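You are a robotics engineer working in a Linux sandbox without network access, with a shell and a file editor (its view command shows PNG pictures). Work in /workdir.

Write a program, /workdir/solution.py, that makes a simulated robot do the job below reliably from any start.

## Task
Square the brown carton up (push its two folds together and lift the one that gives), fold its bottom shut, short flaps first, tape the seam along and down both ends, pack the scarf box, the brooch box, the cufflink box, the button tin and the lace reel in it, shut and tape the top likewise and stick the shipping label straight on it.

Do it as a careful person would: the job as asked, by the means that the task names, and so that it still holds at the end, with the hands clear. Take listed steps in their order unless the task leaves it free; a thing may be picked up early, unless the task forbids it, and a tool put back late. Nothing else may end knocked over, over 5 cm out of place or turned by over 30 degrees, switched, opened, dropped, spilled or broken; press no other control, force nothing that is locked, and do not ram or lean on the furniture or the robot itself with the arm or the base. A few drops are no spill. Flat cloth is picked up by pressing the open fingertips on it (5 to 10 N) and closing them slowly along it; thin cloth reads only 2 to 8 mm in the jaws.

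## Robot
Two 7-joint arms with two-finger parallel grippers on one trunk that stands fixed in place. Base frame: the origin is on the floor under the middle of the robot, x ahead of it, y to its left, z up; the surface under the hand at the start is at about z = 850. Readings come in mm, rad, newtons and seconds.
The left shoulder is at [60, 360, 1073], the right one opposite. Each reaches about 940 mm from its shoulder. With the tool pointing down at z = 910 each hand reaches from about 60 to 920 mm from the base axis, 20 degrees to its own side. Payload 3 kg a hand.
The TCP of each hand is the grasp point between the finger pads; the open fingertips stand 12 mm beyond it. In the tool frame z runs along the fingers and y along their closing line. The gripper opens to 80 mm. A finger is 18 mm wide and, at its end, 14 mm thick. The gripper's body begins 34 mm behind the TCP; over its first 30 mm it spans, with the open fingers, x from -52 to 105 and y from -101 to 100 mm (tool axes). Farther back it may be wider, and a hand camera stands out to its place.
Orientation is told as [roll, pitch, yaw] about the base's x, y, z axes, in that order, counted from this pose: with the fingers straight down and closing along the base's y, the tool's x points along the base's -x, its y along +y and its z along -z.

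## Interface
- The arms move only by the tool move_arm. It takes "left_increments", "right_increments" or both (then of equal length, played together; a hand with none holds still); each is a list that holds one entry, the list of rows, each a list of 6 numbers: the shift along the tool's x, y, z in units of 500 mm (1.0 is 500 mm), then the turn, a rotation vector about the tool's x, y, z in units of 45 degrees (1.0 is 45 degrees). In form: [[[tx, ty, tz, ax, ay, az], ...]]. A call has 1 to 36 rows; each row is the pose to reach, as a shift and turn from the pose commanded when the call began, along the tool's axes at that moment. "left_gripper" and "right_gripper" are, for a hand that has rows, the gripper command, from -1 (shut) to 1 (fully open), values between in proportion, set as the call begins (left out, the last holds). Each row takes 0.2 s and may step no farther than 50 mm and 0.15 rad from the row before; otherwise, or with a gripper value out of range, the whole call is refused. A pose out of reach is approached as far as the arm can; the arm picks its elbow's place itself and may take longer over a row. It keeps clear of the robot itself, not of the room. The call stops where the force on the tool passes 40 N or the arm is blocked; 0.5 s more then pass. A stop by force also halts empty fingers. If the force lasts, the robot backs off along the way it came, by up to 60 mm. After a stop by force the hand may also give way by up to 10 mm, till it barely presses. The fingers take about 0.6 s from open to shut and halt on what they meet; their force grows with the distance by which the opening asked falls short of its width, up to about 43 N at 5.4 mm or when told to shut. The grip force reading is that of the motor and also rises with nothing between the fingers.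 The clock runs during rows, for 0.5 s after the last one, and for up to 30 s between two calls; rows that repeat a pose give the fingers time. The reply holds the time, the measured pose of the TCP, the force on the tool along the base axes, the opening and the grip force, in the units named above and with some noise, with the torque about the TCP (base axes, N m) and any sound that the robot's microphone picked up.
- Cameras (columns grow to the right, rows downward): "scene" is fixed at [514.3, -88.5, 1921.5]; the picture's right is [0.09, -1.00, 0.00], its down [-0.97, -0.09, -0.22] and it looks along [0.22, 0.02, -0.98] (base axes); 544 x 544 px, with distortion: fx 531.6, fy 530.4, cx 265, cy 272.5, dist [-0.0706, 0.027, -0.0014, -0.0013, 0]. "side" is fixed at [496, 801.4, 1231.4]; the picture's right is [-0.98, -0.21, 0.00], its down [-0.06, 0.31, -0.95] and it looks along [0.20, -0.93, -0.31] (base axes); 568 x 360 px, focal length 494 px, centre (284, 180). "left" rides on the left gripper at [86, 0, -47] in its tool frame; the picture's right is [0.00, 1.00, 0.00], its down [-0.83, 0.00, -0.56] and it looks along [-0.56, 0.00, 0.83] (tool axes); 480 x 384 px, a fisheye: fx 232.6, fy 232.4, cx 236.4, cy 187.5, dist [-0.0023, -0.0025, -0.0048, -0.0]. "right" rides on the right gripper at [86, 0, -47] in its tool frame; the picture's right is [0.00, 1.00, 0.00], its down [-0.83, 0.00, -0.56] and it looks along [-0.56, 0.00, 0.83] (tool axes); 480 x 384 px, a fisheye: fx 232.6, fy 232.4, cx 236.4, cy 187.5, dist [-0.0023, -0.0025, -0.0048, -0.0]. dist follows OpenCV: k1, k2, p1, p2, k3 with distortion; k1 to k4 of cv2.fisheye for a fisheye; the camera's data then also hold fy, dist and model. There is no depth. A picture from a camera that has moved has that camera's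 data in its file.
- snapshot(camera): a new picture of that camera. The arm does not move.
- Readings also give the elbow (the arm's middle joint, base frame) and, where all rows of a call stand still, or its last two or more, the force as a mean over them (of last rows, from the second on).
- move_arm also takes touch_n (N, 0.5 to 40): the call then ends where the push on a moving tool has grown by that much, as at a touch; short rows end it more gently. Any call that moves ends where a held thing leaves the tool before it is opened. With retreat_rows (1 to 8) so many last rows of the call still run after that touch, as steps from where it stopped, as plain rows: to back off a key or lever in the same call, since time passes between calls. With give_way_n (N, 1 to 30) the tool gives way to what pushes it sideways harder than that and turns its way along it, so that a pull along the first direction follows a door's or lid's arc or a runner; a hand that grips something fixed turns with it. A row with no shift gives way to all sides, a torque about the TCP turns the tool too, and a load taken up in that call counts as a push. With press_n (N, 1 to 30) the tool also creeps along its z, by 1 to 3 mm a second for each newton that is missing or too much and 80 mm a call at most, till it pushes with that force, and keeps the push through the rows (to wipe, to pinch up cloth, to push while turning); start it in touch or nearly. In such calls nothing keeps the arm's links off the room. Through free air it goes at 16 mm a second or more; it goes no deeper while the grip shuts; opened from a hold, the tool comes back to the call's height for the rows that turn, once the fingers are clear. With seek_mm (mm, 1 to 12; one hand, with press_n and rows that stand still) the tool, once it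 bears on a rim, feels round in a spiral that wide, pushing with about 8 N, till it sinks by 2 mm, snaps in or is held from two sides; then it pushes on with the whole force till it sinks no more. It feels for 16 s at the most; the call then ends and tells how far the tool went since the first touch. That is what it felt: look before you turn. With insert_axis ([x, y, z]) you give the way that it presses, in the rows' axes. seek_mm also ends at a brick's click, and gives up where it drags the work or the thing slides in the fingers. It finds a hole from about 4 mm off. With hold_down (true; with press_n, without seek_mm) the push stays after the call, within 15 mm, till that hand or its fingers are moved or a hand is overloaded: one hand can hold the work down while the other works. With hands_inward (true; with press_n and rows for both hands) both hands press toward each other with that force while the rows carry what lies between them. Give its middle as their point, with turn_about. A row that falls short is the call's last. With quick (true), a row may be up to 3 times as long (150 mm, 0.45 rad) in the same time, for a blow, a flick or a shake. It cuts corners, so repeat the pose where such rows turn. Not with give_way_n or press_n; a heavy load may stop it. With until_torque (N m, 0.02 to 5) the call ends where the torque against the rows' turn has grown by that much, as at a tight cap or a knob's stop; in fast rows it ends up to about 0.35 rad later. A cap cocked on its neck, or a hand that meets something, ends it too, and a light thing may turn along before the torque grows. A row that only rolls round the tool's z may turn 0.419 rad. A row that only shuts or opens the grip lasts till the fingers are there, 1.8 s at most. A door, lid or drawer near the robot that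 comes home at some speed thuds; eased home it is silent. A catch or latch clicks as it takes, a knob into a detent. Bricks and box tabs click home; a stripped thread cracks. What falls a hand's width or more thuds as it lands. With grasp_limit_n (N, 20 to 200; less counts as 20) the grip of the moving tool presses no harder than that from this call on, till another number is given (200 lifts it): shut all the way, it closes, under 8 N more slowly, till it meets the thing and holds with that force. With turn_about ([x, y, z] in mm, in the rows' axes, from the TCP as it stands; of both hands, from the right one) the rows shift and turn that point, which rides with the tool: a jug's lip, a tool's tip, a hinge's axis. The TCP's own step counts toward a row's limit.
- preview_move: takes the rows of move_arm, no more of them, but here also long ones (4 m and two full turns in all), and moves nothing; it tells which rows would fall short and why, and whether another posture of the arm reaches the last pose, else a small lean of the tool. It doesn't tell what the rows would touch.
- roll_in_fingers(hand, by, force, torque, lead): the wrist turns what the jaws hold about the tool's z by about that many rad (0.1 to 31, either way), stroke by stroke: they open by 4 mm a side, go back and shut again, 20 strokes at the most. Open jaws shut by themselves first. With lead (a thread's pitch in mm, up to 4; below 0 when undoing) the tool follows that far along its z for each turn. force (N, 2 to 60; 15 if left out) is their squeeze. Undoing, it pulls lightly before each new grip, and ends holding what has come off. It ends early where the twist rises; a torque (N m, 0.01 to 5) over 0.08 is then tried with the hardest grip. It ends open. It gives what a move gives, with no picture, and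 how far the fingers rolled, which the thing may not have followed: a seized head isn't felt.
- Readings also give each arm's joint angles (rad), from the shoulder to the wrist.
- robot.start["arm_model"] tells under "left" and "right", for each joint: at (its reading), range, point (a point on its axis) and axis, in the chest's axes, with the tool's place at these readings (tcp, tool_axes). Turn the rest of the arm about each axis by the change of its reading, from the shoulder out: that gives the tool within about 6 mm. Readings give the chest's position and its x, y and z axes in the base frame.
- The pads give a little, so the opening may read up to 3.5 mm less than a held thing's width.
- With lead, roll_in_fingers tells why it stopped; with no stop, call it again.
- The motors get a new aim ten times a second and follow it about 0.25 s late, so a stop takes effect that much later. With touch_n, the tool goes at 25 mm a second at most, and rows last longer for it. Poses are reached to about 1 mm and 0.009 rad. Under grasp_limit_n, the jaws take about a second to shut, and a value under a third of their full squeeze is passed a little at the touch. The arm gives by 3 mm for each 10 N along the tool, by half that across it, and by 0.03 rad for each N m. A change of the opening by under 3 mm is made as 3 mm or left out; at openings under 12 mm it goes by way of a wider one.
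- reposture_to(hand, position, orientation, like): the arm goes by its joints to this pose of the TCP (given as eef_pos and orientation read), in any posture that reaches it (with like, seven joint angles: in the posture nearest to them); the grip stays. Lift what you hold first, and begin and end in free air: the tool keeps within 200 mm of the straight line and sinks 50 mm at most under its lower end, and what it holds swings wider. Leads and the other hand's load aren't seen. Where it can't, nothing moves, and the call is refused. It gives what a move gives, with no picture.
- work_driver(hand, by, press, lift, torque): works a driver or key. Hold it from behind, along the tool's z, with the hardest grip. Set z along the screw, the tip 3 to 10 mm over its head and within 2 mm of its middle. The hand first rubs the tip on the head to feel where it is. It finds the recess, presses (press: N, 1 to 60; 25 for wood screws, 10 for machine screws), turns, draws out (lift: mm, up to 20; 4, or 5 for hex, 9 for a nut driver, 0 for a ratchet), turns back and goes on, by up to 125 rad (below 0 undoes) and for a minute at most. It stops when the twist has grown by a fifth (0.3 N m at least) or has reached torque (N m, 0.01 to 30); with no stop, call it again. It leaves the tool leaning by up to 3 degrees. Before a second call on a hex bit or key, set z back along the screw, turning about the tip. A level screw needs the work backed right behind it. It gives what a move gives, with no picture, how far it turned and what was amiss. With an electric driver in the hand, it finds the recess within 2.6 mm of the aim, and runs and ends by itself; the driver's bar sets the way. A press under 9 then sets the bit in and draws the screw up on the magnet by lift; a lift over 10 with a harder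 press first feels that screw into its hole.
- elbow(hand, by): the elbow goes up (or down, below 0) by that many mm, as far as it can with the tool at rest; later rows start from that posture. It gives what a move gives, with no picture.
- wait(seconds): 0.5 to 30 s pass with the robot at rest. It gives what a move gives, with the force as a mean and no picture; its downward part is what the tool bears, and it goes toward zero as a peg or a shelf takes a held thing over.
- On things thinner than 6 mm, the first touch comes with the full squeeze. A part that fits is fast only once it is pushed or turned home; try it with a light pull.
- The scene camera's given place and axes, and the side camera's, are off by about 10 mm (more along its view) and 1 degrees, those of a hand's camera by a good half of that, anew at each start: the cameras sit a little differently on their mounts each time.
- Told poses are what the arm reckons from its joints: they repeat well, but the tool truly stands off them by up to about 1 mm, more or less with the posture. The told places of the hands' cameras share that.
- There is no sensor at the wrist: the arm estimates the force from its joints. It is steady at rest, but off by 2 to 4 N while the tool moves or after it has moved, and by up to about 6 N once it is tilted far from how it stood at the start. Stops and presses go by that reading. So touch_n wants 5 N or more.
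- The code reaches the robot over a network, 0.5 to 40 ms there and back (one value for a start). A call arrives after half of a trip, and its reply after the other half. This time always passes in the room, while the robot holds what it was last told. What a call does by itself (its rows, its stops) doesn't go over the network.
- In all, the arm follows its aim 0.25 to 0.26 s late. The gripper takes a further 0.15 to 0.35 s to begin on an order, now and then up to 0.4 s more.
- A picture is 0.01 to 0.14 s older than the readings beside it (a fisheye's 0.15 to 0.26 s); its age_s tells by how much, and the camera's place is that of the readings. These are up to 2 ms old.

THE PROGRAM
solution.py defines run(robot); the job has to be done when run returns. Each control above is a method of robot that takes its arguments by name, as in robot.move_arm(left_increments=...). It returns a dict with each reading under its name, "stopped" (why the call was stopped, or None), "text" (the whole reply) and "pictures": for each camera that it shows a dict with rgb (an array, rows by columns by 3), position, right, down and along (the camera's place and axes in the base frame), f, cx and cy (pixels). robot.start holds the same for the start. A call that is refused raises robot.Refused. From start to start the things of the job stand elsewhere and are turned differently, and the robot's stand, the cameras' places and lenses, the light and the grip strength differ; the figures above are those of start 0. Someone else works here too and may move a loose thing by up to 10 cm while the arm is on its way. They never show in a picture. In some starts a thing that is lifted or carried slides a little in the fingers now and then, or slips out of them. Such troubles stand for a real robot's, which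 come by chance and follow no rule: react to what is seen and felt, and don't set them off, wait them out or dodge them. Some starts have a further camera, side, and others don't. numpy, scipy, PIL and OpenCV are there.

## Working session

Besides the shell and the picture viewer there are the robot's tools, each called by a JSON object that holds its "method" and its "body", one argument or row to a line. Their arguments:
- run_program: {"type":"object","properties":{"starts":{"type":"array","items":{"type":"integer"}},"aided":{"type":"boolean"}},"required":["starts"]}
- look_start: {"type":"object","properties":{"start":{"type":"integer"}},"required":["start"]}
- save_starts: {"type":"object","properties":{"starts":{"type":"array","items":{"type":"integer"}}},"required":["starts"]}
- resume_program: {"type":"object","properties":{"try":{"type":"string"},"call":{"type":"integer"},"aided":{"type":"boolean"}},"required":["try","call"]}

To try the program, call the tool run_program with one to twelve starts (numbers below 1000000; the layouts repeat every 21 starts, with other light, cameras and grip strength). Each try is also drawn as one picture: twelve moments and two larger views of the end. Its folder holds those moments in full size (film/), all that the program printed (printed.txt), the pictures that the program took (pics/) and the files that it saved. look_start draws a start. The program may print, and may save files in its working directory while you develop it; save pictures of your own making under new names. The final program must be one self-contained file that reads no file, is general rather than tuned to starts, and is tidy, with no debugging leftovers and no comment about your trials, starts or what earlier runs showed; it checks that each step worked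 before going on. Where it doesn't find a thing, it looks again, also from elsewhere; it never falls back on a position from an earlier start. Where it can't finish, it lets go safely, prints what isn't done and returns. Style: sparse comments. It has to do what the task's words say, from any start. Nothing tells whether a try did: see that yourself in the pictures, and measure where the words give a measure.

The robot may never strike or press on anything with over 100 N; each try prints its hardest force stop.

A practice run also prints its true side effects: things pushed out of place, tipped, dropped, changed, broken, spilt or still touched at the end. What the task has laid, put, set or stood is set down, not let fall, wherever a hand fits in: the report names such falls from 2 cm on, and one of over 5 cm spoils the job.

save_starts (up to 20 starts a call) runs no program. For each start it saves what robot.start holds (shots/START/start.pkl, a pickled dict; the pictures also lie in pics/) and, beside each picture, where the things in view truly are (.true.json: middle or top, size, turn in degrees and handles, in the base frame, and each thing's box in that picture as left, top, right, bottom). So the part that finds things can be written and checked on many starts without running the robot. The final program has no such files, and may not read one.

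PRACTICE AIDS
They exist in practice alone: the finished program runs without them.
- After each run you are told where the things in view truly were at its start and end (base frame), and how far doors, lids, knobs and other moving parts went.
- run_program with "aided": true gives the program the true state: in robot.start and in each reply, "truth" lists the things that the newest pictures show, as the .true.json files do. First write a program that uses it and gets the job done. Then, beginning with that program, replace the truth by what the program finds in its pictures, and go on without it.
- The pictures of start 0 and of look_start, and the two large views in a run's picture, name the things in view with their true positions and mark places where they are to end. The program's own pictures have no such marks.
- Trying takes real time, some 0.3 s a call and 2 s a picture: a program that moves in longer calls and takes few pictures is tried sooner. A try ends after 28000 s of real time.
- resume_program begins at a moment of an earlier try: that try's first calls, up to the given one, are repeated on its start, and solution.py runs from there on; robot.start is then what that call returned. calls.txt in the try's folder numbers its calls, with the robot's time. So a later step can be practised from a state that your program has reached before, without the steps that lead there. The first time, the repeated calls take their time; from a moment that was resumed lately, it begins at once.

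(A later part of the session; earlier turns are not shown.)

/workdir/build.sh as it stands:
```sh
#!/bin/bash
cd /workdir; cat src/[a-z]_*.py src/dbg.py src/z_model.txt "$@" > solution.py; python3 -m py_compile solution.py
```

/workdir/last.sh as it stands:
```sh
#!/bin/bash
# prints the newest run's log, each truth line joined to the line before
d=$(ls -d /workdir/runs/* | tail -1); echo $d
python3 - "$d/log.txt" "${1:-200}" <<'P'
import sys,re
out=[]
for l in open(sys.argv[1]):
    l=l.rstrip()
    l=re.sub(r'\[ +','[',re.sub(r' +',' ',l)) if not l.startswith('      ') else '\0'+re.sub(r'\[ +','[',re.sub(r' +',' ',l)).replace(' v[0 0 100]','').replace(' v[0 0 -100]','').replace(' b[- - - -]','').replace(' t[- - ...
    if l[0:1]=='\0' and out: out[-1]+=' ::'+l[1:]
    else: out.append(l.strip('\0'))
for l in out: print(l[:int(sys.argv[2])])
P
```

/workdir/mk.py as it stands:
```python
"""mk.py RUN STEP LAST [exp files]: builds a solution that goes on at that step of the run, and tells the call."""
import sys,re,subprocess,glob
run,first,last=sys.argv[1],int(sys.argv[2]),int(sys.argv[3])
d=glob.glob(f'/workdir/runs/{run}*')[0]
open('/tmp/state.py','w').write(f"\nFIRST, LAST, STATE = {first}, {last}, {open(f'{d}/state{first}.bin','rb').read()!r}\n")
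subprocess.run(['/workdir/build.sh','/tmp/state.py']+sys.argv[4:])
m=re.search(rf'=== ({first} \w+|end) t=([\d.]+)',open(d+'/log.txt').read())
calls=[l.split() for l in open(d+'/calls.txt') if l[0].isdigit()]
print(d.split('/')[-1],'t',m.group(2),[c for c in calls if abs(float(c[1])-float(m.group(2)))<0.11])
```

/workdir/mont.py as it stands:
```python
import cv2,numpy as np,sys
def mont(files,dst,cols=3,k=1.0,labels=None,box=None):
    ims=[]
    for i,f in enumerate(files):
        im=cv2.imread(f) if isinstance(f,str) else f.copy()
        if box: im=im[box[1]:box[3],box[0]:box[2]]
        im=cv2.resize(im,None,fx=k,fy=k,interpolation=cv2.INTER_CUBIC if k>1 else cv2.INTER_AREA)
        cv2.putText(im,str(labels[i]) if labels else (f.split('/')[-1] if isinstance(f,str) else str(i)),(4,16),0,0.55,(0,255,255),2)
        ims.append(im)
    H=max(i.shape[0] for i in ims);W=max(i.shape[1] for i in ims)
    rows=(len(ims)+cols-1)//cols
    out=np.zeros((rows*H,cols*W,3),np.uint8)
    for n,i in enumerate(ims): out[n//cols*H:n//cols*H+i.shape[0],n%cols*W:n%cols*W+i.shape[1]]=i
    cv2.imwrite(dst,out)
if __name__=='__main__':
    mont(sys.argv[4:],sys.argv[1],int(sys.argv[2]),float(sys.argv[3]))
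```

{"method": "resume_program", "body": {
  "try": "066_start1",
  "call": 64,
  "aided": true
}}

```text
start 1: the program ran to its end; ended at 248 s after 58 calls; force stops 0; side effects: pc carton back bottom is still touched; pc carton front bottom is still touched; picture: runs/069_start1/film.png
truly, at the start (base frame, mm): brown carton middle [735.0, -85.0, 852.0], turned -106.0 degrees; scarf box middle [646.0, 304.0, 872.0], turned 36.0 degrees; brown carton inside top [692.0, -73.0, 928.0], turned -106.0 degrees; brooch box middle [657.0, 207.0, 871.0], turned 36.0 degrees; cufflink box middle [735.0, 264.0, 873.0], turned 36.0 degrees; button tin middle [706.0, 140.0, 873.0], turned 36.0 degrees; lace reel middle [784.0, 197.0, 873.0], turned 36.0 degrees; shipping label middle [871.0, -428.0, 925.0], turned -84.0 degrees; brown carton back bottom flap middle [608.0, -204.0, 861.0], turned to 0.0 degrees (shut 90.0, open 0.0); brown carton back wall middle [693.0, -229.0, 861.0], turned to 178.0 degrees (shut 90.0, open 0.0); brown carton right bottom flap middle [602.0, -239.0, 854.0], turned to -0.0 degrees (shut 90.0, open 0.0); brown carton right wall middle [684.0, -263.0, 854.0], turned to 2.0 degrees (shut 90.0, open 0.0); brown carton front bottom flap middle [650.0, -60.0, 852.0], turned to 0.0 degrees (shut 90.0, open 0.0); brown carton back top flap middle [779.0, -254.0, 861.0], turned to 0.0 degrees (shut 90.0, open 0.0); brown carton left bottom flap middle [664.0, -28.0, 858.0], turned to 0.0 degrees (shut 90.0, open 0.0); brown carton right top flap middle [765.0, -286.0, 854.0], turned to -0.0 degrees (shut 90.0, open 0.0)
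truly, at the end (base frame, mm): brown carton middle [673.0, -127.0, 977.0], turned -6.0 degrees; scarf box middle [646.0, 304.0, 872.0], turned 36.0 degrees; brown carton inside top [680.0, -50.0, 1022.0], turned -6.0 degrees; brooch box middle [657.0, 207.0, 871.0], turned 36.0 degrees; cufflink box middle [735.0, 264.0, 873.0], turned 36.0 degrees; button tin middle [706.0, 140.0, 873.0], turned 36.0 degrees; lace reel middle [784.0, 197.0, 873.0], turned 36.0 degrees; shipping label middle [871.0, -428.0, 925.0], turned -84.0 degrees; brown carton left bottom flap middle [607.0, -43.0, 1024.0], turned to 89.7 degrees (shut 90.0, open 0.0); brown carton left wall middle [569.0, -39.0, 976.0], turned to 90.0 degrees (shut 90.0, open 0.0); brown carton back bottom flap middle [684.0, -12.0, 1028.0], turned to 90.0 degrees (shut 90.0, open 0.0); brown carton front bottom flap middle [676.0, -89.0, 1028.0], turned to 90.0 degrees (shut 90.0, open 0.0); brown carton back wall middle [688.0, 26.0, 977.0], turned to 90.0 degrees (shut 90.0, open 0.0); brown carton left top flap middle [569.0, -39.0, 891.0], turned to 0.0 degrees (shut 90.0, open 0.0); brown carton right bottom flap middle [753.0, -58.0, 1024.0], turned to 89.7 degrees (shut 90.0, open 0.0); brown carton back top flap middle [688.0, 27.0, 888.0], turned to -0.7 degrees (shut 90.0, open 0.0)
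truly, parts that move: brown carton back bottom flap turns from 90 (shut) to 0 (open) degrees: 0 at the start, -36.7 to 90 on the way, 90 at the end; brown carton back wall turns from 90 (shut) to 0 (open) degrees: 178 at the start, 84.7 to 178 on the way, 90 at the end; brown carton right bottom flap turns from 90 (shut) to 0 (open) degrees: -0 at the start, -0 to 119 on the way, 89.7 at the end; brown carton right wall turns from 90 (shut) to 0 (open) degrees: 2 at the start, 2 to 95.3 on the way, 90 at the end; brown carton front bottom flap turns from 90 (shut) to 0 (open) degrees: 0 at the start, -33.5 to 90 on the way, 90 at the end; brown carton back top flap turns from 90 (shut) to 0 (open) degrees: 0 at the start, -0.7 to 1.6 on the way, -0.7 at the end; brown carton left bottom flap turns from 90 (shut) to 0 (open) degrees: 0 at the start, -0.5 to 113.5 on the way, 89.7 at the end; brown carton right top flap turns from 90 (shut) to 0 (open) degrees: -0 at the start, -0 to -0 on the way, -0 at the end
```

```bash
cd /workdir && ./last.sh 210
```

```text
/workdir/runs/069_start1
[-1. 0.3 1.5 2.2 -0. 0.5 0.3] [0. 0. 0.2 1.9 -0.2 0.9 -1. ]
[regrip] t=150.8 | l [610 64 1078] e1.5/0.00 F[3.2 1.1 1.9] w3.4 :: wall=83 b[L-0 R-0 F-33 B-26] t[L0 - - B0] at [668. -51.5 976.6] yaw -10.9
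[15] t=156.8 | l [605 42 1084] e2.0/0.01 F[0.6 -0.6 1. ] w3.4 | r [784 -41 1115] e0.7/0.01 F[4.1 0.8 1.2] w0.0 :: wall=82 b[L-0 R10 F-33 B-5] t[L0 - - -] at [665.6 -53.2 976.8] yaw -11.3
[30] t=158.3 | l [605 42 1084] e2.3/0.02 F[0.5 -0.2 -0.1] w3.4 | r [766 -40 1107] e1.6/0.01 F[2.7 2.4 3.6] w0.0 :: wall=83 b[L-0 R25 F-33 B-5] t[L0 - - -] at [664.1 -55.4 976.3] yaw -12.4
[45] t=159.9 | l [605 40 1084] e2.0/0.01 F[0.3 0.5 -0.7] w3.6 | r [752 -42 1093] e2.3/0.00 F[3.8 2.7 4. ] w0.0 :: wall=83 b[L-0 R40 F-33 B-4] t[- R-0 - -] at [664.2 -55.7 976.5] yaw -12.9
[60] t=161.4 | l [605 40 1084] e2.2/0.01 F[1.3 -2.4 -0.7] w3.9 | r [741 -45 1077] e3.4/0.00 F[0.9 4.3 5.2] w0.0 :: wall=84 b[L-0 R55 F-33 B-5] t[- R-0 - -] at [663.4 -57.3 976.3] yaw -13.4
[75] t=163.0 | l [604 39 1085] e2.0/0.01 F[0.8 -1.5 -0.4] w3.9 | r [735 -50 1057] e2.9/0.01 F[1.4 3.4 3.1] w0.0 :: wall=86 b[L-0 R72 F-33 B-4] t[- R-0 - -] at [665.3 -59. 976.7] yaw -13.8
[85] t=164.1 | l [604 39 1085] e2.1/0.02 F[0.6 -1.6 -0.1] w3.9 | r [734 -51 1045] e2.7/0.01 F[2. 4.2 3.8] w0.0 :: wall=87 b[L-0 R83 F-33 B-4] t[- R-0 - -] at [666.5 -59.1 976.7] yaw -13.7
[95] t=165.1 | l [604 39 1085] e2.1/0.02 F[0.8 -2.1 0.5] w3.9 | r [734 -51 1038] e3.5/0.01 F[0.3 2.5 6.4] w0.0 :: wall=88 b[L-0 R92 F-33 B-4] t[- R-0 - -] at [667.1 -59.1 976.7] yaw -13.7
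[102] t=165.8 | l [604 39 1085] e2.1/0.02 F[0.5 -2.1 0.8] w3.9 | r [734 -51 1032] e3.3/0.01 F[1.7 3.9 5.8] w0.0 :: wall=88 b[L-0 R98 F-33 B-4] t[- R-0 - -] at [667. -59.1 976.7] yaw -13.7
[112] t=167.4 | l [609 60 1080] e1.5/0.01 F[1.4 -2.6 1.1] w3.6 | r [737 -51 1026] e3.1/0.01 F[0.6 4.6 4. ] w0.0 :: wall=90 b[L-0 R108 F-33 B-23] t[- R-0 - -] at [670.1 -57.6 976.3] yaw -13.6
[128] t=168.8 | l [611 72 1073] e1.3/0.01 F[-0.1 -0.6 3.5] w3.4 | r [742 -51 1018] e4.4/0.01 F[-1.7 3.5 4.2] w0.0 :: wall=93 b[L-0 R119 F-33 B-37] t[- R-0 - -] at [674.5 -57.4 976.4] yaw -13.2
[off] t=171.8 | l [610 64 1079] e0.7/0.01 F[2.2 -0.6 2. ] w3.4 | r [737 -50 1091] e0.8/0.01 F[1. 1.3 1.4] w0.0 :: wall=84 b[L-0 R62 F-33 B-25] t[- R-0 - -] at [667.4 -54. 978.7] yaw -11.6 v[-1 -3 -100]
[-0.3 0.8 0.9 1.4 -0.2 1. 0.3] [0.1 0.1 0.2 1.9 -0.2 0.9 -0.9]
[regrip] t=179.0 | l [745 38 1078] e1.5/0.01 F[1.5 0. -0.4] w3.4 :: wall=84 b[L-0 R62 F-33 B-24] t[- R-0 - B2] at [667.3 -51.8 979.5] yaw -11.3 v[-1 -4 -100]
[15] t=186.2 | l [741 15 1085] e1.1/0.01 F[3.9 -0.4 0.3] w3.4 | r [571 -10 1098] e0.7/0.00 F[-2.4 2.3 0.6] w0.0 :: wall=94 b[L12 R62 F-33 B-4] t[- - - B1] at [681.8 -55. 977.6] yaw -10.6 v[0 1 -100]
[30] t=187.8 | l [741 14 1085] e1.7/0.01 F[4.7 -1.3 -0.7] w3.4 | r [589 -12 1092] e1.8/0.00 F[-1.1 4.9 1.7] w0.0 :: wall=95 b[L25 R62 F-33 B-3] t[L0 - - -] at [684.7 -56.4 976.9] yaw -10.3 v[0 1 -100]
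[45] t=189.3 | l [741 13 1085] e1.8/0.01 F[4.9 -2. -0.5] w3.4 | r [605 -17 1080] e1.9/0.01 F[0.8 4. 4.5] w0.0 :: wall=95 b[L42 R62 F-33 B-2] t[L0 - - -] at [684.4 -57.5 976.8] yaw -9.8 v[0 1 -100]
[60] t=190.6 | l [740 10 1084] e2.3/0.01 F[5.4 -1.4 -1.1] w3.6 | r [610 -24 1069] e3.7/0.01 F[0. 2.6 7.7] w0.0 :: wall=94 b[L52 R62 F-33 B-1] t[L0 - - -] at [684.2 -59.5 976.7] yaw -8.6
[75] t=191.8 | l [740 10 1085] e1.7/0.01 F[2.3 -1.6 -0.6] w3.9 | r [616 -25 1058] e2.9/0.01 F[3.7 3.3 7.8] w0.0 :: wall=92 b[L69 R62 F-33 B0] t[L0 - - -] at [683.9 -59.5 977. ] yaw -8.0 v[1 0 -100]
[85] t=192.7 | l [740 10 1085] e2.0/0.01 F[2.9 -1.6 -0.4] w3.6 | r [616 -26 1050] e2.4/0.01 F[3.1 3.8 7.6] w0.0 :: wall=92 b[L80 R62 F-33 B0] t[L0 - - -] at [681.9 -59.5 977.1] yaw -8.4 v[1 0 -100]
[95] t=193.9 | l [740 11 1084] e2.0/0.01 F[2.5 -1.1 0.3] w3.6 | r [616 -25 1042] e1.9/0.01 F[2.2 3.1 6.7] w0.0 :: wall=90 b[L91 R62 F-33 B-0] t[L0 - - -] at [680.5 -58.7 977.2] yaw -8.5 v[1 0 -100]
[102] t=194.8 | l [741 12 1084] e2.3/0.01 F[4.1 -1.2 -2. ] w3.6 | r [616 -24 1037] e2.0/0.01 F[1.9 2.3 4.4] w0.0 :: wall=89 b[L98 R62 F-33 B-1] t[L0 - - -] at [679.1 -58.1 976.7] yaw -8.8
[112] t=195.7 | l [742 21 1084] e1.7/0.01 F[3.2 -2.4 -2. ] w3.4 | r [613 -23 1030] e1.9/0.01 F[0.5 2.7 4.1] w0.0 :: wall=87 b[L108 R62 F-33 B-9] t[L0 - - -] at [675.9 -55.6 977. ] yaw -9.4
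[128] t=197.2 | l [742 34 1079] e4.1/0.00 F[-5.2 -3.2 0.4] w3.4 | r [612 -22 1024] e4.9/0.01 F[7.4 2.6 7.8] w0.0 :: wall=87 b[L114 R62 F-33 B-25] t[L0 - - -] at [671.8 -56.1 976.3] yaw -10.3
[off] t=199.9 | l [745 38 1078] e1.4/0.01 F[1.6 -1.2 1.2] w3.4 | r [614 -26 1088] e1.0/0.00 F[2.1 0.1 -1. ] w0.0 :: wall=84 b[L60 R62 F-33 B-26] t[- - - B2] at [670.1 -52.2 976.5] yaw -10.6
[-0.5 1.3 1.6 1.3 -1.1 1.3 0.7] [-0.7 0.1 1. 1.9 -0.4 0.9 -0.9]
[-1.1 1.2 1.7 2.3 -2. 0.8 1.6] [-0.7 0.1 1. 1.9 -0.4 0.9 -0.9]
[regrip] t=210.0 | l [596 66 1078] e2.2/0.00 F[2.6 0.7 0. ] w3.4 :: wall=83 b[L60 R62 F-33 B-24] t[L0 - - B0] at [667.1 -50.8 979.6] yaw -10.8 v[-1 -3 -100]
SEEN p1 carton [677. -53.1 -10.6] [85 58 62 -7 -35] score 0.44 err [1.2 0.4 0.4] [-1. -1. 1. -4. -1.]
[near] t=218.8 | l [591 43 1085] e1.8/0.00 F[2.5 0.7 0.7] w3.4 | r [661 -111 1065] e0.4/0.00 F[-1. 2.1 1.6] w79.8 :: wall=86 b[L79 R61 F-33 B-3] t[- - F1 -] at [671.5 -51.8 977.6] yaw -10.9 v[0 1 -100]
[both] t=220.3 | l [590 44 1084] e2.3/0.00 F[0.5 3.9 1.1] w3.4 | r [666 -112 1049] e2.5/0.01 F[0.1 0.2 7.7] w79.0 :: wall=87 b[L82 R80 F-33 B-3] t[- - F1 -] at [671.5 -51.7 977.7] yaw -11.2 v[0 1 -100]
[pressed] t=221.5 | l [590 44 1084] e2.3/0.00 F[0.9 2.3 0. ] w3.4 | r [666 -112 1038] e4.3/0.01 F[1.3 -0.7 8.6] w79.2 :: wall=87 b[L91 R90 F-33 B-3] t[- - F2 -] at [671.4 -52.3 977.5] yaw -11.3 v[0 1 -100]
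[42] t=224.0 | l [583 3 1070] e2.5/0.01 F[-1.9 3.6 1.9] w3.4 | r [667 -114 1036] e3.4/0.00 F[1.5 -3.8 6.4] w79.8 :: wall=87 b[L92 R92 F-33 B41] t[- - F2 -] at [672.1 -54. 977.5] yaw -11.0 v[0 2 -100]
[-0.4 0.6 1.5 2.1 -1.7 1.5 1.1] [-0.3 0.6 0.9 1.6 -0.5 1.3 -0.7]
[out] t=227.1 | l [583 2 1071] e1.4/0.01 F[2.6 0.8 2.9] w3.4 | r [682 -233 1106] e1.1/0.00 F[2.2 4.6 0.3] w79.8 :: wall=87 b[L83 R88 F-33 B40] t[L0 - - B0] at [672.5 -56.2 977.9] yaw -10.8 v[0 2 -100]
[-50] t=229.1 | l [583 2 1071] e1.2/0.01 F[2.9 0.5 3. ] w3.4 | r [689 -199 1067] e0.5/0.01 F[1.8 1.5 -0.1] w79.8 :: wall=87 b[L83 R88 F-33 B40] t[L0 - - -] at [672.6 -56.1 977.8] yaw -10.9 v[1 2 -100]
[93] t=235.2 | l [584 2 1070] e1.8/0.01 F[3. 4.8 0. ] w3.9 | r [709 -92 1045] e2.9/0.01 F[-2.3 -0.5 5.6] w79.8 :: wall=90 b[L90 R90 F89 B40] t[- - F1 -] at [680.8 -47.7 977.3] yaw -5.6 v[0 1 -100]
[astride] t=239.8 | l [600 5 1092] e1.3/0.01 F[1.9 1.7 0.4] w46.8 | r [710 -91 1045] e2.4/0.01 F[0.4 0.6 5.9] w79.5 :: wall=90 b[L90 R90 F89 B13] t[- - F2 -] at [681.5 -47.8 976.4] yaw -6.0
[94] t=243.4 | l [593 -37 1044] e2.7/0.01 F[5.6 3.7 9.3] w47.0 | r [710 -91 1044] e1.5/0.00 F[1.7 1. 3.3] w79.5 :: wall=90 b[L90 R90 F90 B90] t[L0 - - -] at [680.9 -49.4 976.3] yaw -5.7
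[held] t=245.5 | l [593 -38 1044] e2.4/0.00 F[3.9 1.3 8.9] w47.0 | r [691 -189 1152] e0.9/0.00 F[2. 3.3 -0.1] w79.8 :: wall=90 b[L90 R90 F90 B90] t[L0 - - B-0] at [680.6 -49.8 976.4] yaw -5.6
SEEN p2 carton [682.1 -50. -4.9] [88 90 90 92 92] score 0.42 err [2. 0.6 0.8] [-2. 0. 0. 2. 2.]
=== end t=248.0
```

```bash
cd /workdir
python3 mk.py 069 3 8
```

```text
069_start1 t 248.0 [['121', '248.0', 's', 'move_arm'], ['122', '248.1', 's', 'snapshot']]
```

{"method": "resume_program", "body": {
  "try": "069_start1",
  "call": 122,
  "aided": true
}}

```text
start 1: the program ran to its end; ended at 500 s after 116 calls; force stops 1, the hardest at 40 N; side effects: pc carton front top is still touched; picture: runs/070_start1/film.png
truly, at the start (base frame, mm): brown carton middle [735.0, -85.0, 852.0], turned -106.0 degrees; scarf box middle [646.0, 304.0, 872.0], turned 36.0 degrees; brown carton inside top [692.0, -73.0, 928.0], turned -106.0 degrees; brooch box middle [657.0, 207.0, 871.0], turned 36.0 degrees; cufflink box middle [735.0, 264.0, 873.0], turned 36.0 degrees; button tin middle [706.0, 140.0, 873.0], turned 36.0 degrees; lace reel middle [784.0, 197.0, 873.0], turned 36.0 degrees; shipping label middle [871.0, -428.0, 925.0], turned -84.0 degrees; brown carton back bottom flap middle [608.0, -204.0, 861.0], turned to 0.0 degrees (shut 90.0, open 0.0); brown carton back wall middle [693.0, -229.0, 861.0], turned to 178.0 degrees (shut 90.0, open 0.0); brown carton right bottom flap middle [602.0, -239.0, 854.0], turned to -0.0 degrees (shut 90.0, open 0.0); brown carton right wall middle [684.0, -263.0, 854.0], turned to 2.0 degrees (shut 90.0, open 0.0); brown carton front bottom flap middle [650.0, -60.0, 852.0], turned to 0.0 degrees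 (shut 90.0, open 0.0); brown carton back top flap middle [779.0, -254.0, 861.0], turned to 0.0 degrees (shut 90.0, open 0.0); brown carton left bottom flap middle [664.0, -28.0, 858.0], turned to 0.0 degrees (shut 90.0, open 0.0); brown carton right top flap middle [765.0, -286.0, 854.0], turned to -0.0 degrees (shut 90.0, open 0.0)
truly, at the end (base frame, mm): brown carton middle [646.0, -141.0, 908.0], turned 152.0 degrees; scarf box middle [677.0, -87.0, 873.0], turned 64.0 degrees; brooch box middle [664.0, -111.0, 900.0], turned 64.0 degrees; cufflink box middle [689.0, -60.0, 901.0], turned 64.0 degrees; button tin middle [706.0, 140.0, 873.0], turned 36.0 degrees; lace reel middle [784.0, 197.0, 873.0], turned 36.0 degrees; shipping label middle [871.0, -428.0, 925.0], turned -84.0 degrees; brown carton front top flap middle [630.0, -164.0, 984.0], turned to -49.5 degrees (shut 90.0, open 0.0); order board middle [696.0, 235.0, 854.0], turned 36.0 degrees; brown carton right top flap middle [580.0, -18.0, 988.0], turned to -0.1 degrees (shut 90.0, open 0.0); brown carton back top flap middle [727.0, 20.0, 986.0], turned to -41.7 degrees (shut 90.0, open 0.0); brown carton right wall middle [583.0, -20.0, 903.0], turned to 89.9 degrees (shut 90.0, open 0.0); brown carton back wall middle [718.0, -5.0, 907.0], turned to 90.1 degrees (shut 90.0, open 0.0); brown carton front bottom flap middle [665.0, -108.0, 857.0], turned to 90.0 degrees (shut 90.0, open 0.0); brown carton right bottom flap middle [618.0, -40.0, 858.0], turned to 89.7 degrees (shut 90.0, open 0.0); brown carton back bottom flap middle [702.0, -40.0, 857.0], turned to 90.0 degrees (shut 90.0, open 0.0)
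truly, parts that move: brown carton back bottom flap turns from 90 (shut) to 0 (open) degrees: 0 at the start, -36.7 to 90.3 on the way, 90 at the end; brown carton back wall turns from 90 (shut) to 0 (open) degrees: 178 at the start, 84.7 to 178 on the way, 90.1 at the end; brown carton right bottom flap turns from 90 (shut) to 0 (open) degrees: -0 at the start, -0 to 119 on the way, 89.7 at the end; brown carton right wall turns from 90 (shut) to 0 (open) degrees: 2 at the start, 2 to 95.3 on the way, 89.9 at the end; brown carton front bottom flap turns from 90 (shut) to 0 (open) degrees: 0 at the start, -33.5 to 90.3 on the way, 90 at the end; brown carton back top flap turns from 90 (shut) to 0 (open) degrees: 0 at the start, -68.8 to 1.6 on the way, -41.7 at the end; brown carton left bottom flap turns from 90 (shut) to 0 (open) degrees: 0 at the start, -0.5 to 113.5 on the way, 89.7 at the end; brown carton right top flap turns from 90 (shut) to 0 (open) degrees: -0 at the start, -0.1 to -0 on the way, -0.1 at the end
```

```bash
cd /workdir && ./last.sh 210
```

```text
/workdir/runs/070_start1
=== 3 tape_bottom t=248.1
SEEN p1 red tape gun [752.5 -544.5 0.3] err [1.5 -0.5 0.3] score 0.49
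SEEN p2 red tape gun [752.5 -544.5 0.3] err [1.5 -0.5 0.3] score 0.53
[gripped] t=267.6 | r [658 -496 878] e1.1/0.01 F[1.6 1.8 3.4] w22.1 :: wall=90 b[L90 R90 F90 B90] t[L0 - - -] at [679.9 -50.4 977.2] yaw -5.7 v[1 0 -100]
free roller [143.6 -0.6 -56. ] F [-0.4 3.1 -3.4] L [4.2 1.5 14.6] box [0.2 -0.2 126.7] []
wall roller [124.2 -0.9 -55.6] F [5.1 4.5 -4.7] L [1.2 1.8 15.4] box [-0.4 -0.3 127.3] []
wall roller [119.3 -1.1 -55.5] F [5.4 1.9 -3.1] L [1.3 1.6 15.6] box [-0.4 -0.3 127.3] []
up roller [118.7 -1.2 -31.8] F [5.1 3.2 -5.8] L [1.2 1.5 15.1] box [-0.4 -0.3 127.3] []
up roller [118.2 -0.4 -5. ] F [5.4 4.1 -7.4] L [0.6 1.8 15.5] box [-0.9 -0.5 127.3] ['heard: rip, rip']
edge roller [110.7 -0.5 7.4] F [5.4 4.3 -1.1] L [4.2 0.9 14.7] box [0.2 -0.1 126.4] ['heard: rip']
mid roller [26.9 -0.5 9.8] F [2.1 3. 4.4] L [4.1 1.9 14.9] box [0.2 -0.2 126.3] ['heard: rip, rip']
aside roller [26.6 0.6 10.1] F [1.2 3.3 2.8] L [2.2 0.9 12.3] box [-1.5 1.5 126.3] []
end roller [-103.1 -1.4 7.9] F [0.9 3.8 1.3] L [1.7 1.6 12.6] box [-1.6 1.9 126.3] ['heard: rip, rip, rip, rip']
edge roller [-127.2 -0.8 -10.2] F [0.8 4. -3.8] L [1. 1.9 12.5] box [-1.6 1.9 126.3] []
wall roller [-122.3 -1. -12.6] F [-2. 3.1 -3. ] L [1.8 1.6 12.3] box [-1.5 1.6 126.3] []
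down roller [-116.6 -1. -33.7] F [-1.8 5.4 -5.5] L [1.9 1.5 12.6] box [-1.5 1.6 126.3] []
down roller [-116.4 -1.3 -58. ] F [-0.3 2.5 -5. ] L [1.7 1.5 12.5] box [-1.5 1.6 126.3] []
off roller [-169.4 -80.7 -21.8] F [0.2 4.1 -5. ] L [1.4 1.9 12.5] box [-1.6 1.9 126.3] ['heard: snap']
[down] t=329.2 | r [659 -495 878] e0.8/0.00 F[1.3 0.6 -0.9] w22.1 :: wall=90 b[L90 R90 F90 B90] at [679. -48.3 976.3] yaw -5.9
SEEN p4 carton [676.5 -48.4 -5. ] [90 90 90 83 80] score 0.39 err [-2.4 -0.3 0.8] [-0. 0. 0. -8. -10.]
=== 4 turn_up t=356.1
[near] t=364.6 | l [652 61 989] e1.0/0.00 F[4. 1.4 1.5] w19.9 | r [634 -152 991] e1.4/0.01 F[0.1 4.4 -0.2] w19.9 :: wall=90 b[L90 R90 F90 B90] t[- - F2 B1] at [678.9 -48.4 976.4] yaw -5.9
[pinch] t=366.3 | l [652 47 989] e5.5/0.01 F[2.8 11.4 2.8] w19.9 | r [636 -138 990] e5.4/0.01 F[-0.6 -6.7 -0.5] w20.2 :: wall=90 b[L90 R90 F90 B90] t[- - F1 B1] at [680.4 -49.4 976.4] yaw -5.6
[turned] t=371.1 | l [727 40 1010] e6.3/0.01 F[3. 11.5 0.4] w20.2 | r [728 -146 1012] e5.2/0.01 F[1.4 -8. -0.3] w20.2 :: wall=90 b[L90 R90 F90 B90] t[L0 - F1 B1] at [713.8 -53.7 975.6] yaw -126.9 v[-100 0 2]
[down] t=372.4 | l [728 39 998] e4.9/0.01 F[2.2 7.9 6.6] w20.2 | r [729 -147 999] e6.9/0.01 F[-1. -7.8 2.6] w20.2 :: wall=90 b[L90 R90 F90 B90] t[L0 - F1 B1] at [714.6 -54.4 964.1] yaw -138.1 v[-100 0 0]
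[pinch] t=379.0 | l [686 40 997] e5.6/0.01 F[2.2 10.9 1.4] w19.9 | r [687 -146 999] e5.9/0.01 F[1.3 -5.6 -0.6] w19.9 :: wall=90 b[L90 R90 F90 B90] t[L0 - F1 B1] at [714.9 -53.1 963.7] yaw 99.9 v[-100 0 0]
[turned] t=383.7 | l [713 39 944] e5.4/0.01 F[3. 10.5 -0.2] w20.2 | r [714 -146 947] e6.1/0.01 F[0.9 -7. -2.8] w19.9 :: wall=90 b[L90 - F90 B90] t[L0 - F1 B1] at [678.6 -54.1 917.7] yaw 179.8 v[-1 2 100]
[down] t=385.1 | l [713 39 930] e4.9/0.01 F[2.4 10.6 1.5] w20.2 | r [713 -146 932] e6.2/0.01 F[2.4 -7.4 -1.6] w19.9 :: wall=90 b[L90 - F90 B90] t[L0 - F1 B1] at [678.4 -53.9 903.2] yaw 179.7 v[0 1 100]
[off] t=388.4 | l [712 109 1100] e1.3/0.00 F[2.2 -0.4 0.3] w19.9 | r [712 -215 1101] e0.7/0.00 F[0.2 2.7 -0.6] w19.9 :: wall=90 b[- - - B90] t[L0 R0 F1 B1] at [676.4 -53. 902.2] yaw 179.8
SEEN p6 carton [677.7 -51.1 0. ] [90 0 3 2 3] score 0.32 err [1.4 2. 0.1] [0. 0. 3. 1. 2.]
[both] t=407.4 | l [678 25 1014] e0.8/0.00 F[1.5 -0.2 -1. ] w3.4 | r [608 -129 1016] e1.4/0.00 F[1. 0. 0.6] w3.4 :: wall=90 b[- - - B90] t[L0 R0 F0 B-0] at [676. -52. 902.2] yaw -180.0
[splayed] t=412.8 | l [731 73 1057] e2.9/0.01 F[6.2 3.7 -0.7] w7.0 | r [560 -151 1038] e3.2/0.01 F[-2.9 -1.7 -2.7] w3.4 :: wall=90 b[- R90 F90 B90] t[- R0 F-110 B-65] at [674. -55.5 995.5] yaw 156.9 v[4 10 99]
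[down] t=416.9 | l [723 55 999] e1.5/0.01 F[4.3 3. 2.4] w3.4 | r [564 -140 994] e2.8/0.01 F[-2.1 -4.4 4.5] w3.4 :: wall=90 b[- - F90 B90] t[L0 R0 F-50 B-41] at [675. -52. 902.3] yaw 156.3
[let go] t=420.4 | l [732 78 1085] e1.6/0.01 F[3.7 0.5 -0.1] w40.3 | r [565 -139 993] e1.4/0.01 F[-0.1 1.8 3.7] w3.4 :: wall=90 b[- R90 F90 -] t[L0 R0 F-50 B-31] at [676.3 -50.4 902.3] yaw 156.6
=== 5 fill t=420.4
SEEN p7 scarf box [645.3 304.4 36.5] err [-0.3 0.7 0.5] score 0.65 0.39
[scarf box] t=430.7 | l [640 301 880] e1.1/0.00 F[2.8 0.4 0.8] w49.0 :: wall=90 b[- R90 F90 -] t[L0 R0 F-50 -] at [675.7 -50.4 902.3] yaw 156.5
[down] t=439.9 | l [669 -72 888] e0.5/0.00 F[2.9 0.4 0.9] w49.0 | r [564 -139 993] e1.4/0.01 F[1.4 1.6 0.8] w3.4 // the left wrist leant on something, up to 5 N :: wall=90 b[L90 R90 F90 B90] t[- R0 F-50 -] at [
SEEN p10 brooch box [662.9 236.7 36.6] err [-1.1 0.4 -0.4] score 0.62 0.39
[brooch box] t=454.3 | l [670 243 878] e0.7/0.00 F[2.4 0.8 0.2] w44.2 :: wall=90 b[- R90 F90 -] t[L0 R-0 F-51 -] at [676. -50.1 902.3] yaw 156.8
[down] t=463.2 | l [663 -84 905] e0.8/0.00 F[3.7 1.2 -0.7] w44.2 | r [564 -139 993] e1.4/0.01 F[2.9 3.5 1.9] w3.4 :: wall=90 b[L90 R90 F90 B90] t[- R-0 F-50 -] at [675.8 -50.3 902.3] yaw 156.6
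SEEN p13 cufflink box [734.4 263.2 37.1] err [-1. -0.3 1.1] score 0.53 0.40
[cufflink box] t=477.8 | l [726 258 882] e1.5/0.00 F[2.5 0.9 0.5] w39.5 :: wall=90 b[- R90 F90 -] t[L0 R-0 F-50 -] at [675.7 -50.2 902.3] yaw 156.7
[down] t=486.6 | l [678 -48 915] e1.2/0.00 F[3. 0.1 -0.8] w39.5 | r [564 -139 993] e1.6/0.01 F[0.8 2.2 1.6] w3.4 :: wall=90 b[L90 R90 F90 B90] t[- - F-50 B-31] at [675.8 -50.4 902.3] yaw 156.7
SEEN p16 button tin [704.7 141. 0. ] err [-0.5 1.6 -36. ] score 0.51 0.40
FAILED ['main:1307', 'fill:1206', 'pack:1075', 'go:163', 'move:157'] stopped in row 2 (left hand): the force on the tool passed its limit at 40 N (the readings are from after the stop); the commanded pose is no
[fail] t=499.2 STOP=row 2 (left hand): the force on the tool passed its limit a | l [722 152 923] e0.0/0.00 F[2.4 -0.9 -1.3] w73.9 | r [563 -148 994] e10.5/0.03 F[1.1 -0.3 -1.1] w3.4
[-0.2 1.1 0.9 1. -0.5 1.7 0.5] [-0.1 -0. 0.4 2.4 1.5 0.6 -0.5] :: see wall=90 b[- R90 F90 B90] t[- R-0 F-50 B-42] at [681.8 -72.9 907.5] yaw 151.9 v[-3 3 100]
```

```bash
cd /workdir && ls runs/070*/ | tr '\n' ' '; python3 mont.py v/a.png 2 1.6 runs/070*/p03_left.png runs/070*/p04_right.png
```

```text
calls.txt film film.png log.txt p01_right.pkl p01_right.png p02_right.pkl p02_right.png p03_left.pkl p03_left.png p04.fit p04_right.pkl p04_right.png p05_left.pkl p05_left.png p06.fit p06_right.pkl p06_right.png p07_left.pkl p07_left.png p08_left.pkl p08_left.png p09_left.pkl p09_left.png p10_left.pkl p10_left.png p11_left.pkl p11_left.png p12_left.pkl p12_left.png p13_left.pkl p13_left.png p14_left.pkl p14_left.png p15_left.pkl p15_left.png p16_left.pkl p16_left.png p17_scene.pkl p17_scene.png pics printed.txt solution.py state3.bin state4.bin state5.bin 
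```

View /workdir/v/a.png

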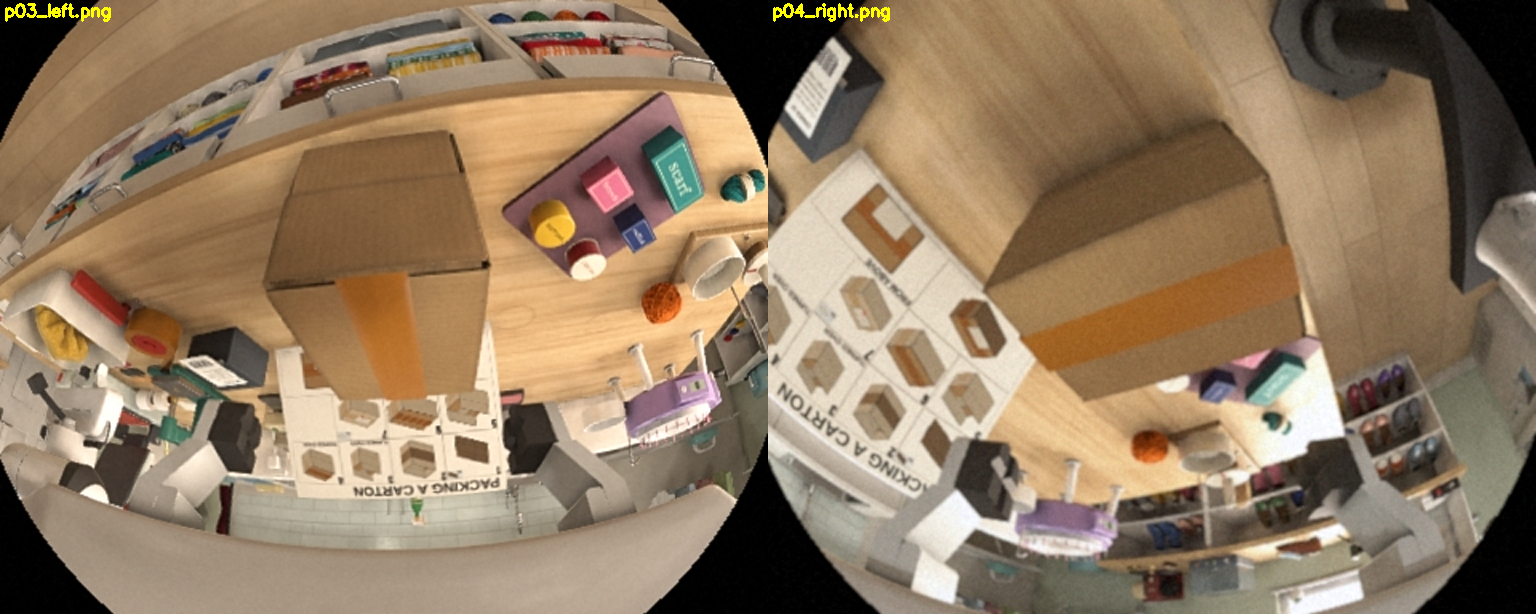

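```bash
cd /workdir && ls && ls src exp && wc -l src/*.py && cat src/n_tape.py
```

```text
__pycache__
build.sh
dev.py
dry.py
exp
fit.py
last.sh
mk.py
mont.py
mounts.pkl
pics
runs
shots
solution.py
src
start0
t1.py
t10.py
t11.py
t12.py
t13.py
t14.py
t15.py
t16.py
t17.py
t18.py
t19.py
t2.py
t20.py
t21.py
t22.py
t23.py
t24.py
t3.py
t4.py
t5.py
t6.py
t7.py
t8.py
t9.py
up.py
v
walls.py
exp:
all.py
e1.py
e10.py
e11.py
e12.py
e13.py
e14.py
e15.py
e16.py
e17.py
e18.py
e19.py
e2.py
e20.py
e21.py
e22.py
e23.py
e24.py
e25.py
e26.py
e27.py
e28.py
e29.py
e3.py
e30.py
e31.py
e32.py
e33.py
e34.py
e35.py
e4.py
e5.py
e6.py
e7.py
e8.py
e9.py

src:
a_base.py
b_kin.py
c_cam.py
d_cal.py
dbg.py
e_fit.py
f_find.py
m_steps.py
n_tape.py
o_pack.py
p_label.py
r_job.py
z_model.txt
  194 src/a_base.py
   46 src/b_kin.py
   59 src/c_cam.py
   68 src/d_cal.py
  186 src/dbg.py
  133 src/e_fit.py
  136 src/f_find.py
  257 src/m_steps.py
  122 src/n_tape.py
   69 src/o_pack.py
   47 src/p_label.py
   93 src/r_job.py
 1410 total


# The tape gun's frame lies at its middle, x from the handle to the roller, z along the roll's axis.
# It is held with the handle's end resting under the hand's camera, so that its weight can't turn it in the jaws.
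DRAG = pose(vec(-48, -16, 23), DOWN)
HANDLE = pose(vec(-48, -16, -1), rot(Y, -20.5) @ DOWN)
ROLLER = vec(139.5, -47, 0)


def gun_way(G):
    """From the gun's place out to where the hand has room for a deep grip."""
    return [G, shifted(G, vec(-46, 4, 0)), shifted(G, vec(-46, 66, 0))]


def drag_gun(A, way):
    A.go("right", way[0] @ DRAG, step=15, hold=1)
    A.grip("right", 0)
    A.go("right", [shifted(G @ DRAG, Z) for G in way[1:]], step=10, hold=1)
    A.grip("right", 45)


def take_gun(A, G):
    A.ready("right", viewing(apply(G, -20 * X), 380, heading(G), 60))
    G, score = find_gun([A.look("right", viewing(apply(G, -20 * X), 250, heading(G), 58), grip=80)], apply(G, 36 * X)[:2], 130)
    note("red tape gun", G, score)
    G2, score = find_gun([A.look("right", shifted(G @ DRAG, 47 * Z), grip=45)], apply(G, 36 * X)[:2], 130)
    note("red tape gun", G2, score)
    way = gun_way(G)
    drag_gun(A, way)
    A.go("right", [shifted(way[-1] @ HANDLE, 12 * Z), way[-1] @ HANDLE], step=5, turn=0.08, hold=1)
    A.grip("right", 0); chk(A, "gripped", ["right"])
    A.go("right", shifted(way[-1] @ HANDLE, 30 * Z), step=8)
    return G


def put_gun(A, G):
    way = gun_way(G)[::-1]
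    here, over = A.cmd["right"], shifted(way[0] @ HANDLE, 120 * Z)
    A.go("right", [shifted(blend(here, over, 0.5), vec(0, -40, 70)), over, shifted(way[0] @ HANDLE, 15 * Z)], step=30, turn=0.11)
    A.go("right", way[0] @ HANDLE, step=4, hold=1); chk(A, "down", ["right"])
    A.grip("right", 45)
    A.go("right", shifted(way[0] @ HANDLE, 15 * Z), step=8)
    drag_gun(A, way)
    A.go("right", shifted(G @ DRAG, 100 * Z), step=20)


def rolling(B, x, z, slope):
    """The hand that holds the roller at x, z of the carton, the gun's handle raised by the slope."""
    R = np.column_stack([X * cos(slope) - Z * sin(slope), X * sin(slope) + Z * cos(slope), -Y])
    return B @ pose(vec(x, 0, z) - R @ ROLLER, R) @ HANDLE


def roller_at(A, B):
    return apply(inv(B) @ A.at("right") @ inv(HANDLE), ROLLER)


def tape_seam(A, B, top, low=35):
    ahead, side = B[:3, 0], B[:3, 1]

    def aside(z):
        return leaning(apply(B, vec(-10, 64, top + z)), side, 38, corner=vec(9, 0, 12))

    here, over = A.cmd["right"], rolling(B, END + 40, top + 40, 80)
    A.go("right", [shifted(here, vec(-60, 0, 200)), shifted(blend(here, over, 0.5), vec(-40, -60, 150)), shifted(over, vec(-30, -80, 0)), over], step=25, turn=0.1)
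    A.go("left", shifted(A.cmd["left"], -3.5 * Z), step=4)
    A.go("right", rolling(B, END + 30, top - 54, 85), step=15); rl(A, B, top, "free")
    A.go("right", rolling(B, END + 5, top - 54, 85), step=4, hold=1); rl(A, B, top, "wall")
    wall = roller_at(A, B)[0] - 10.5
    A.go("right", rolling(B, wall, top - 54, 85), step=4); rl(A, B, top, "wall")
    A.go("right", rolling(B, wall, top - 30, 85), step=4); rl(A, B, top, "up")
    A.go("right", rolling(B, wall, top - 3, 82), step=4); rl(A, B, top, "up")
    A.go("right", [rolling(B, wall - 1, top + 5, 78), rolling(B, wall - 7, top + 8.5, 74)], step=3); rl(A, B, top, "edge")
    A.go("right", rolling(B, 25, top + 8.5, 65), step=7); rl(A, B, top, "mid")
    here = A.cmd["left"]
    upright = leaning(apply(B, vec(-115, 130, top + 35)), unit(side / 2 - ahead), 22)
    A.go("left", [shifted(here, 20 * Z - 20 * ahead), shifted(here, 30 * Z - 30 * ahead + 60 * side), upright,
                  shifted(aside(30), 50 * side), aside(20)], step=20, grip=80)
    A.go("left", aside(-7), step=5); rl(A, B, top, "aside")
    A.go("right", [rolling(B, -40, top + 8, 58), rolling(B, 8 - END, top + 7, low + 11)], step=7); rl(A, B, top, "end")
    A.go("right", [rolling(B, -END - 8, top + 8, low + 6), rolling(B, -END - 14, top, low + 2), rolling(B, -END - 13, top - 8, low)], step=4); rl(A, B, top, "edge")
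    A.go("right", rolling(B, -END - 6, top - 8, low), step=3, hold=1); rl(A, B, top, "wall")
    wall = roller_at(A, B)[0] + 8
    A.go("right", [rolling(B, wall, top - 8, low), rolling(B, wall, top - 30, low)], step=4); rl(A, B, top, "down")
    A.go("right", rolling(B, wall, top - 54, low), step=4, hold=1); rl(A, B, top, "down")
    A.go("right", [rolling(B, wall - 20, top - 56, low), shifted(rolling(B, wall - 55, top - 20, 45), -80 * side)], step=10); rl(A, B, top, "off")
    A.go("right", shifted(rolling(B, -END - 50, top + 60, 60), -200 * side), step=25)
    A.go("left", aside(60), step=15)


def pinch(P, clear):
    """Both hands with their fingertips at the long walls, on the y axis of the frame P."""
    return [P @ pose(out * (SHORT / 2 + CARD + clear) - 9 * X - R @ vec(9, 0, 12), R)
            for out in (Y, -Y) for R in [aim(-out * cos(15) + X * sin(15), -X)]]


def quarter_turn(A, first, last, corners):
    """Rolls the pinched carton by 90 degrees, its corners (in the pinch frame) clear of the table."""
    A.move(*pinch(first, -5), step=4, hold=1); chk(A, "pinch")
    way = []
    for t in np.linspace(0, 1, 11):
        P = blend(first, last, t)
        way.append(shifted(P, (apply(first, corners)[:, 2].min() + 15 - apply(P, corners)[:, 2].min()) * Z))
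    A.move(*zip(*[pinch(P, -5) for P in way]), step=15, turn=0.1); chk(A, "turned")
    A.move(*pinch(last, -5), step=5, hold=1); chk(A, "down")
    A.move(*pinch(last, 15), step=7)


def turn_over(A, B, goal):
    tall = RIM_DOWN + CARD
    corners = np.array([(x, 0, z) for x in (-END, END) for z in (-tall / 2, tall / 2)])
    stands = [B @ pose(tall / 2 * Z), goal @ pose(END * Z, rot(Y, 90)), goal @ pose(tall / 2 * Z, rot(Y, 180))]
    holds = [pose(vec(-30, 0, 50)), pose(vec(-35, 0, 12), rot(Y, -90))]
    first = stands[0] @ holds[0]
    over = pinch(shifted(first, 90 * Z), 50)
    for hand, T in zip(HANDS, over):
        A.ready(hand, shifted(T, vec(-40, 0, 1170 - T[2, 3])))
    A.move(*zip(over, pinch(first, 15)), step=25, grips={"left": 20, "right": 20}); chk(A, "near")
    for i, hold in enumerate(holds):
        if i:
            A.move(*zip(*[pinch(blend(stands[1] @ holds[0], stands[1] @ hold, t), 15) for t in (0.25, 0.5, 0.75, 1)]), turn=0.12)
        quarter_turn(A, stands[i] @ hold, stands[i + 1] @ hold, apply(inv(hold), corners))
    A.move(*pinch(shifted(stands[2] @ holds[1], 170 * Z), 70), step=25); chk(A, "off")
```

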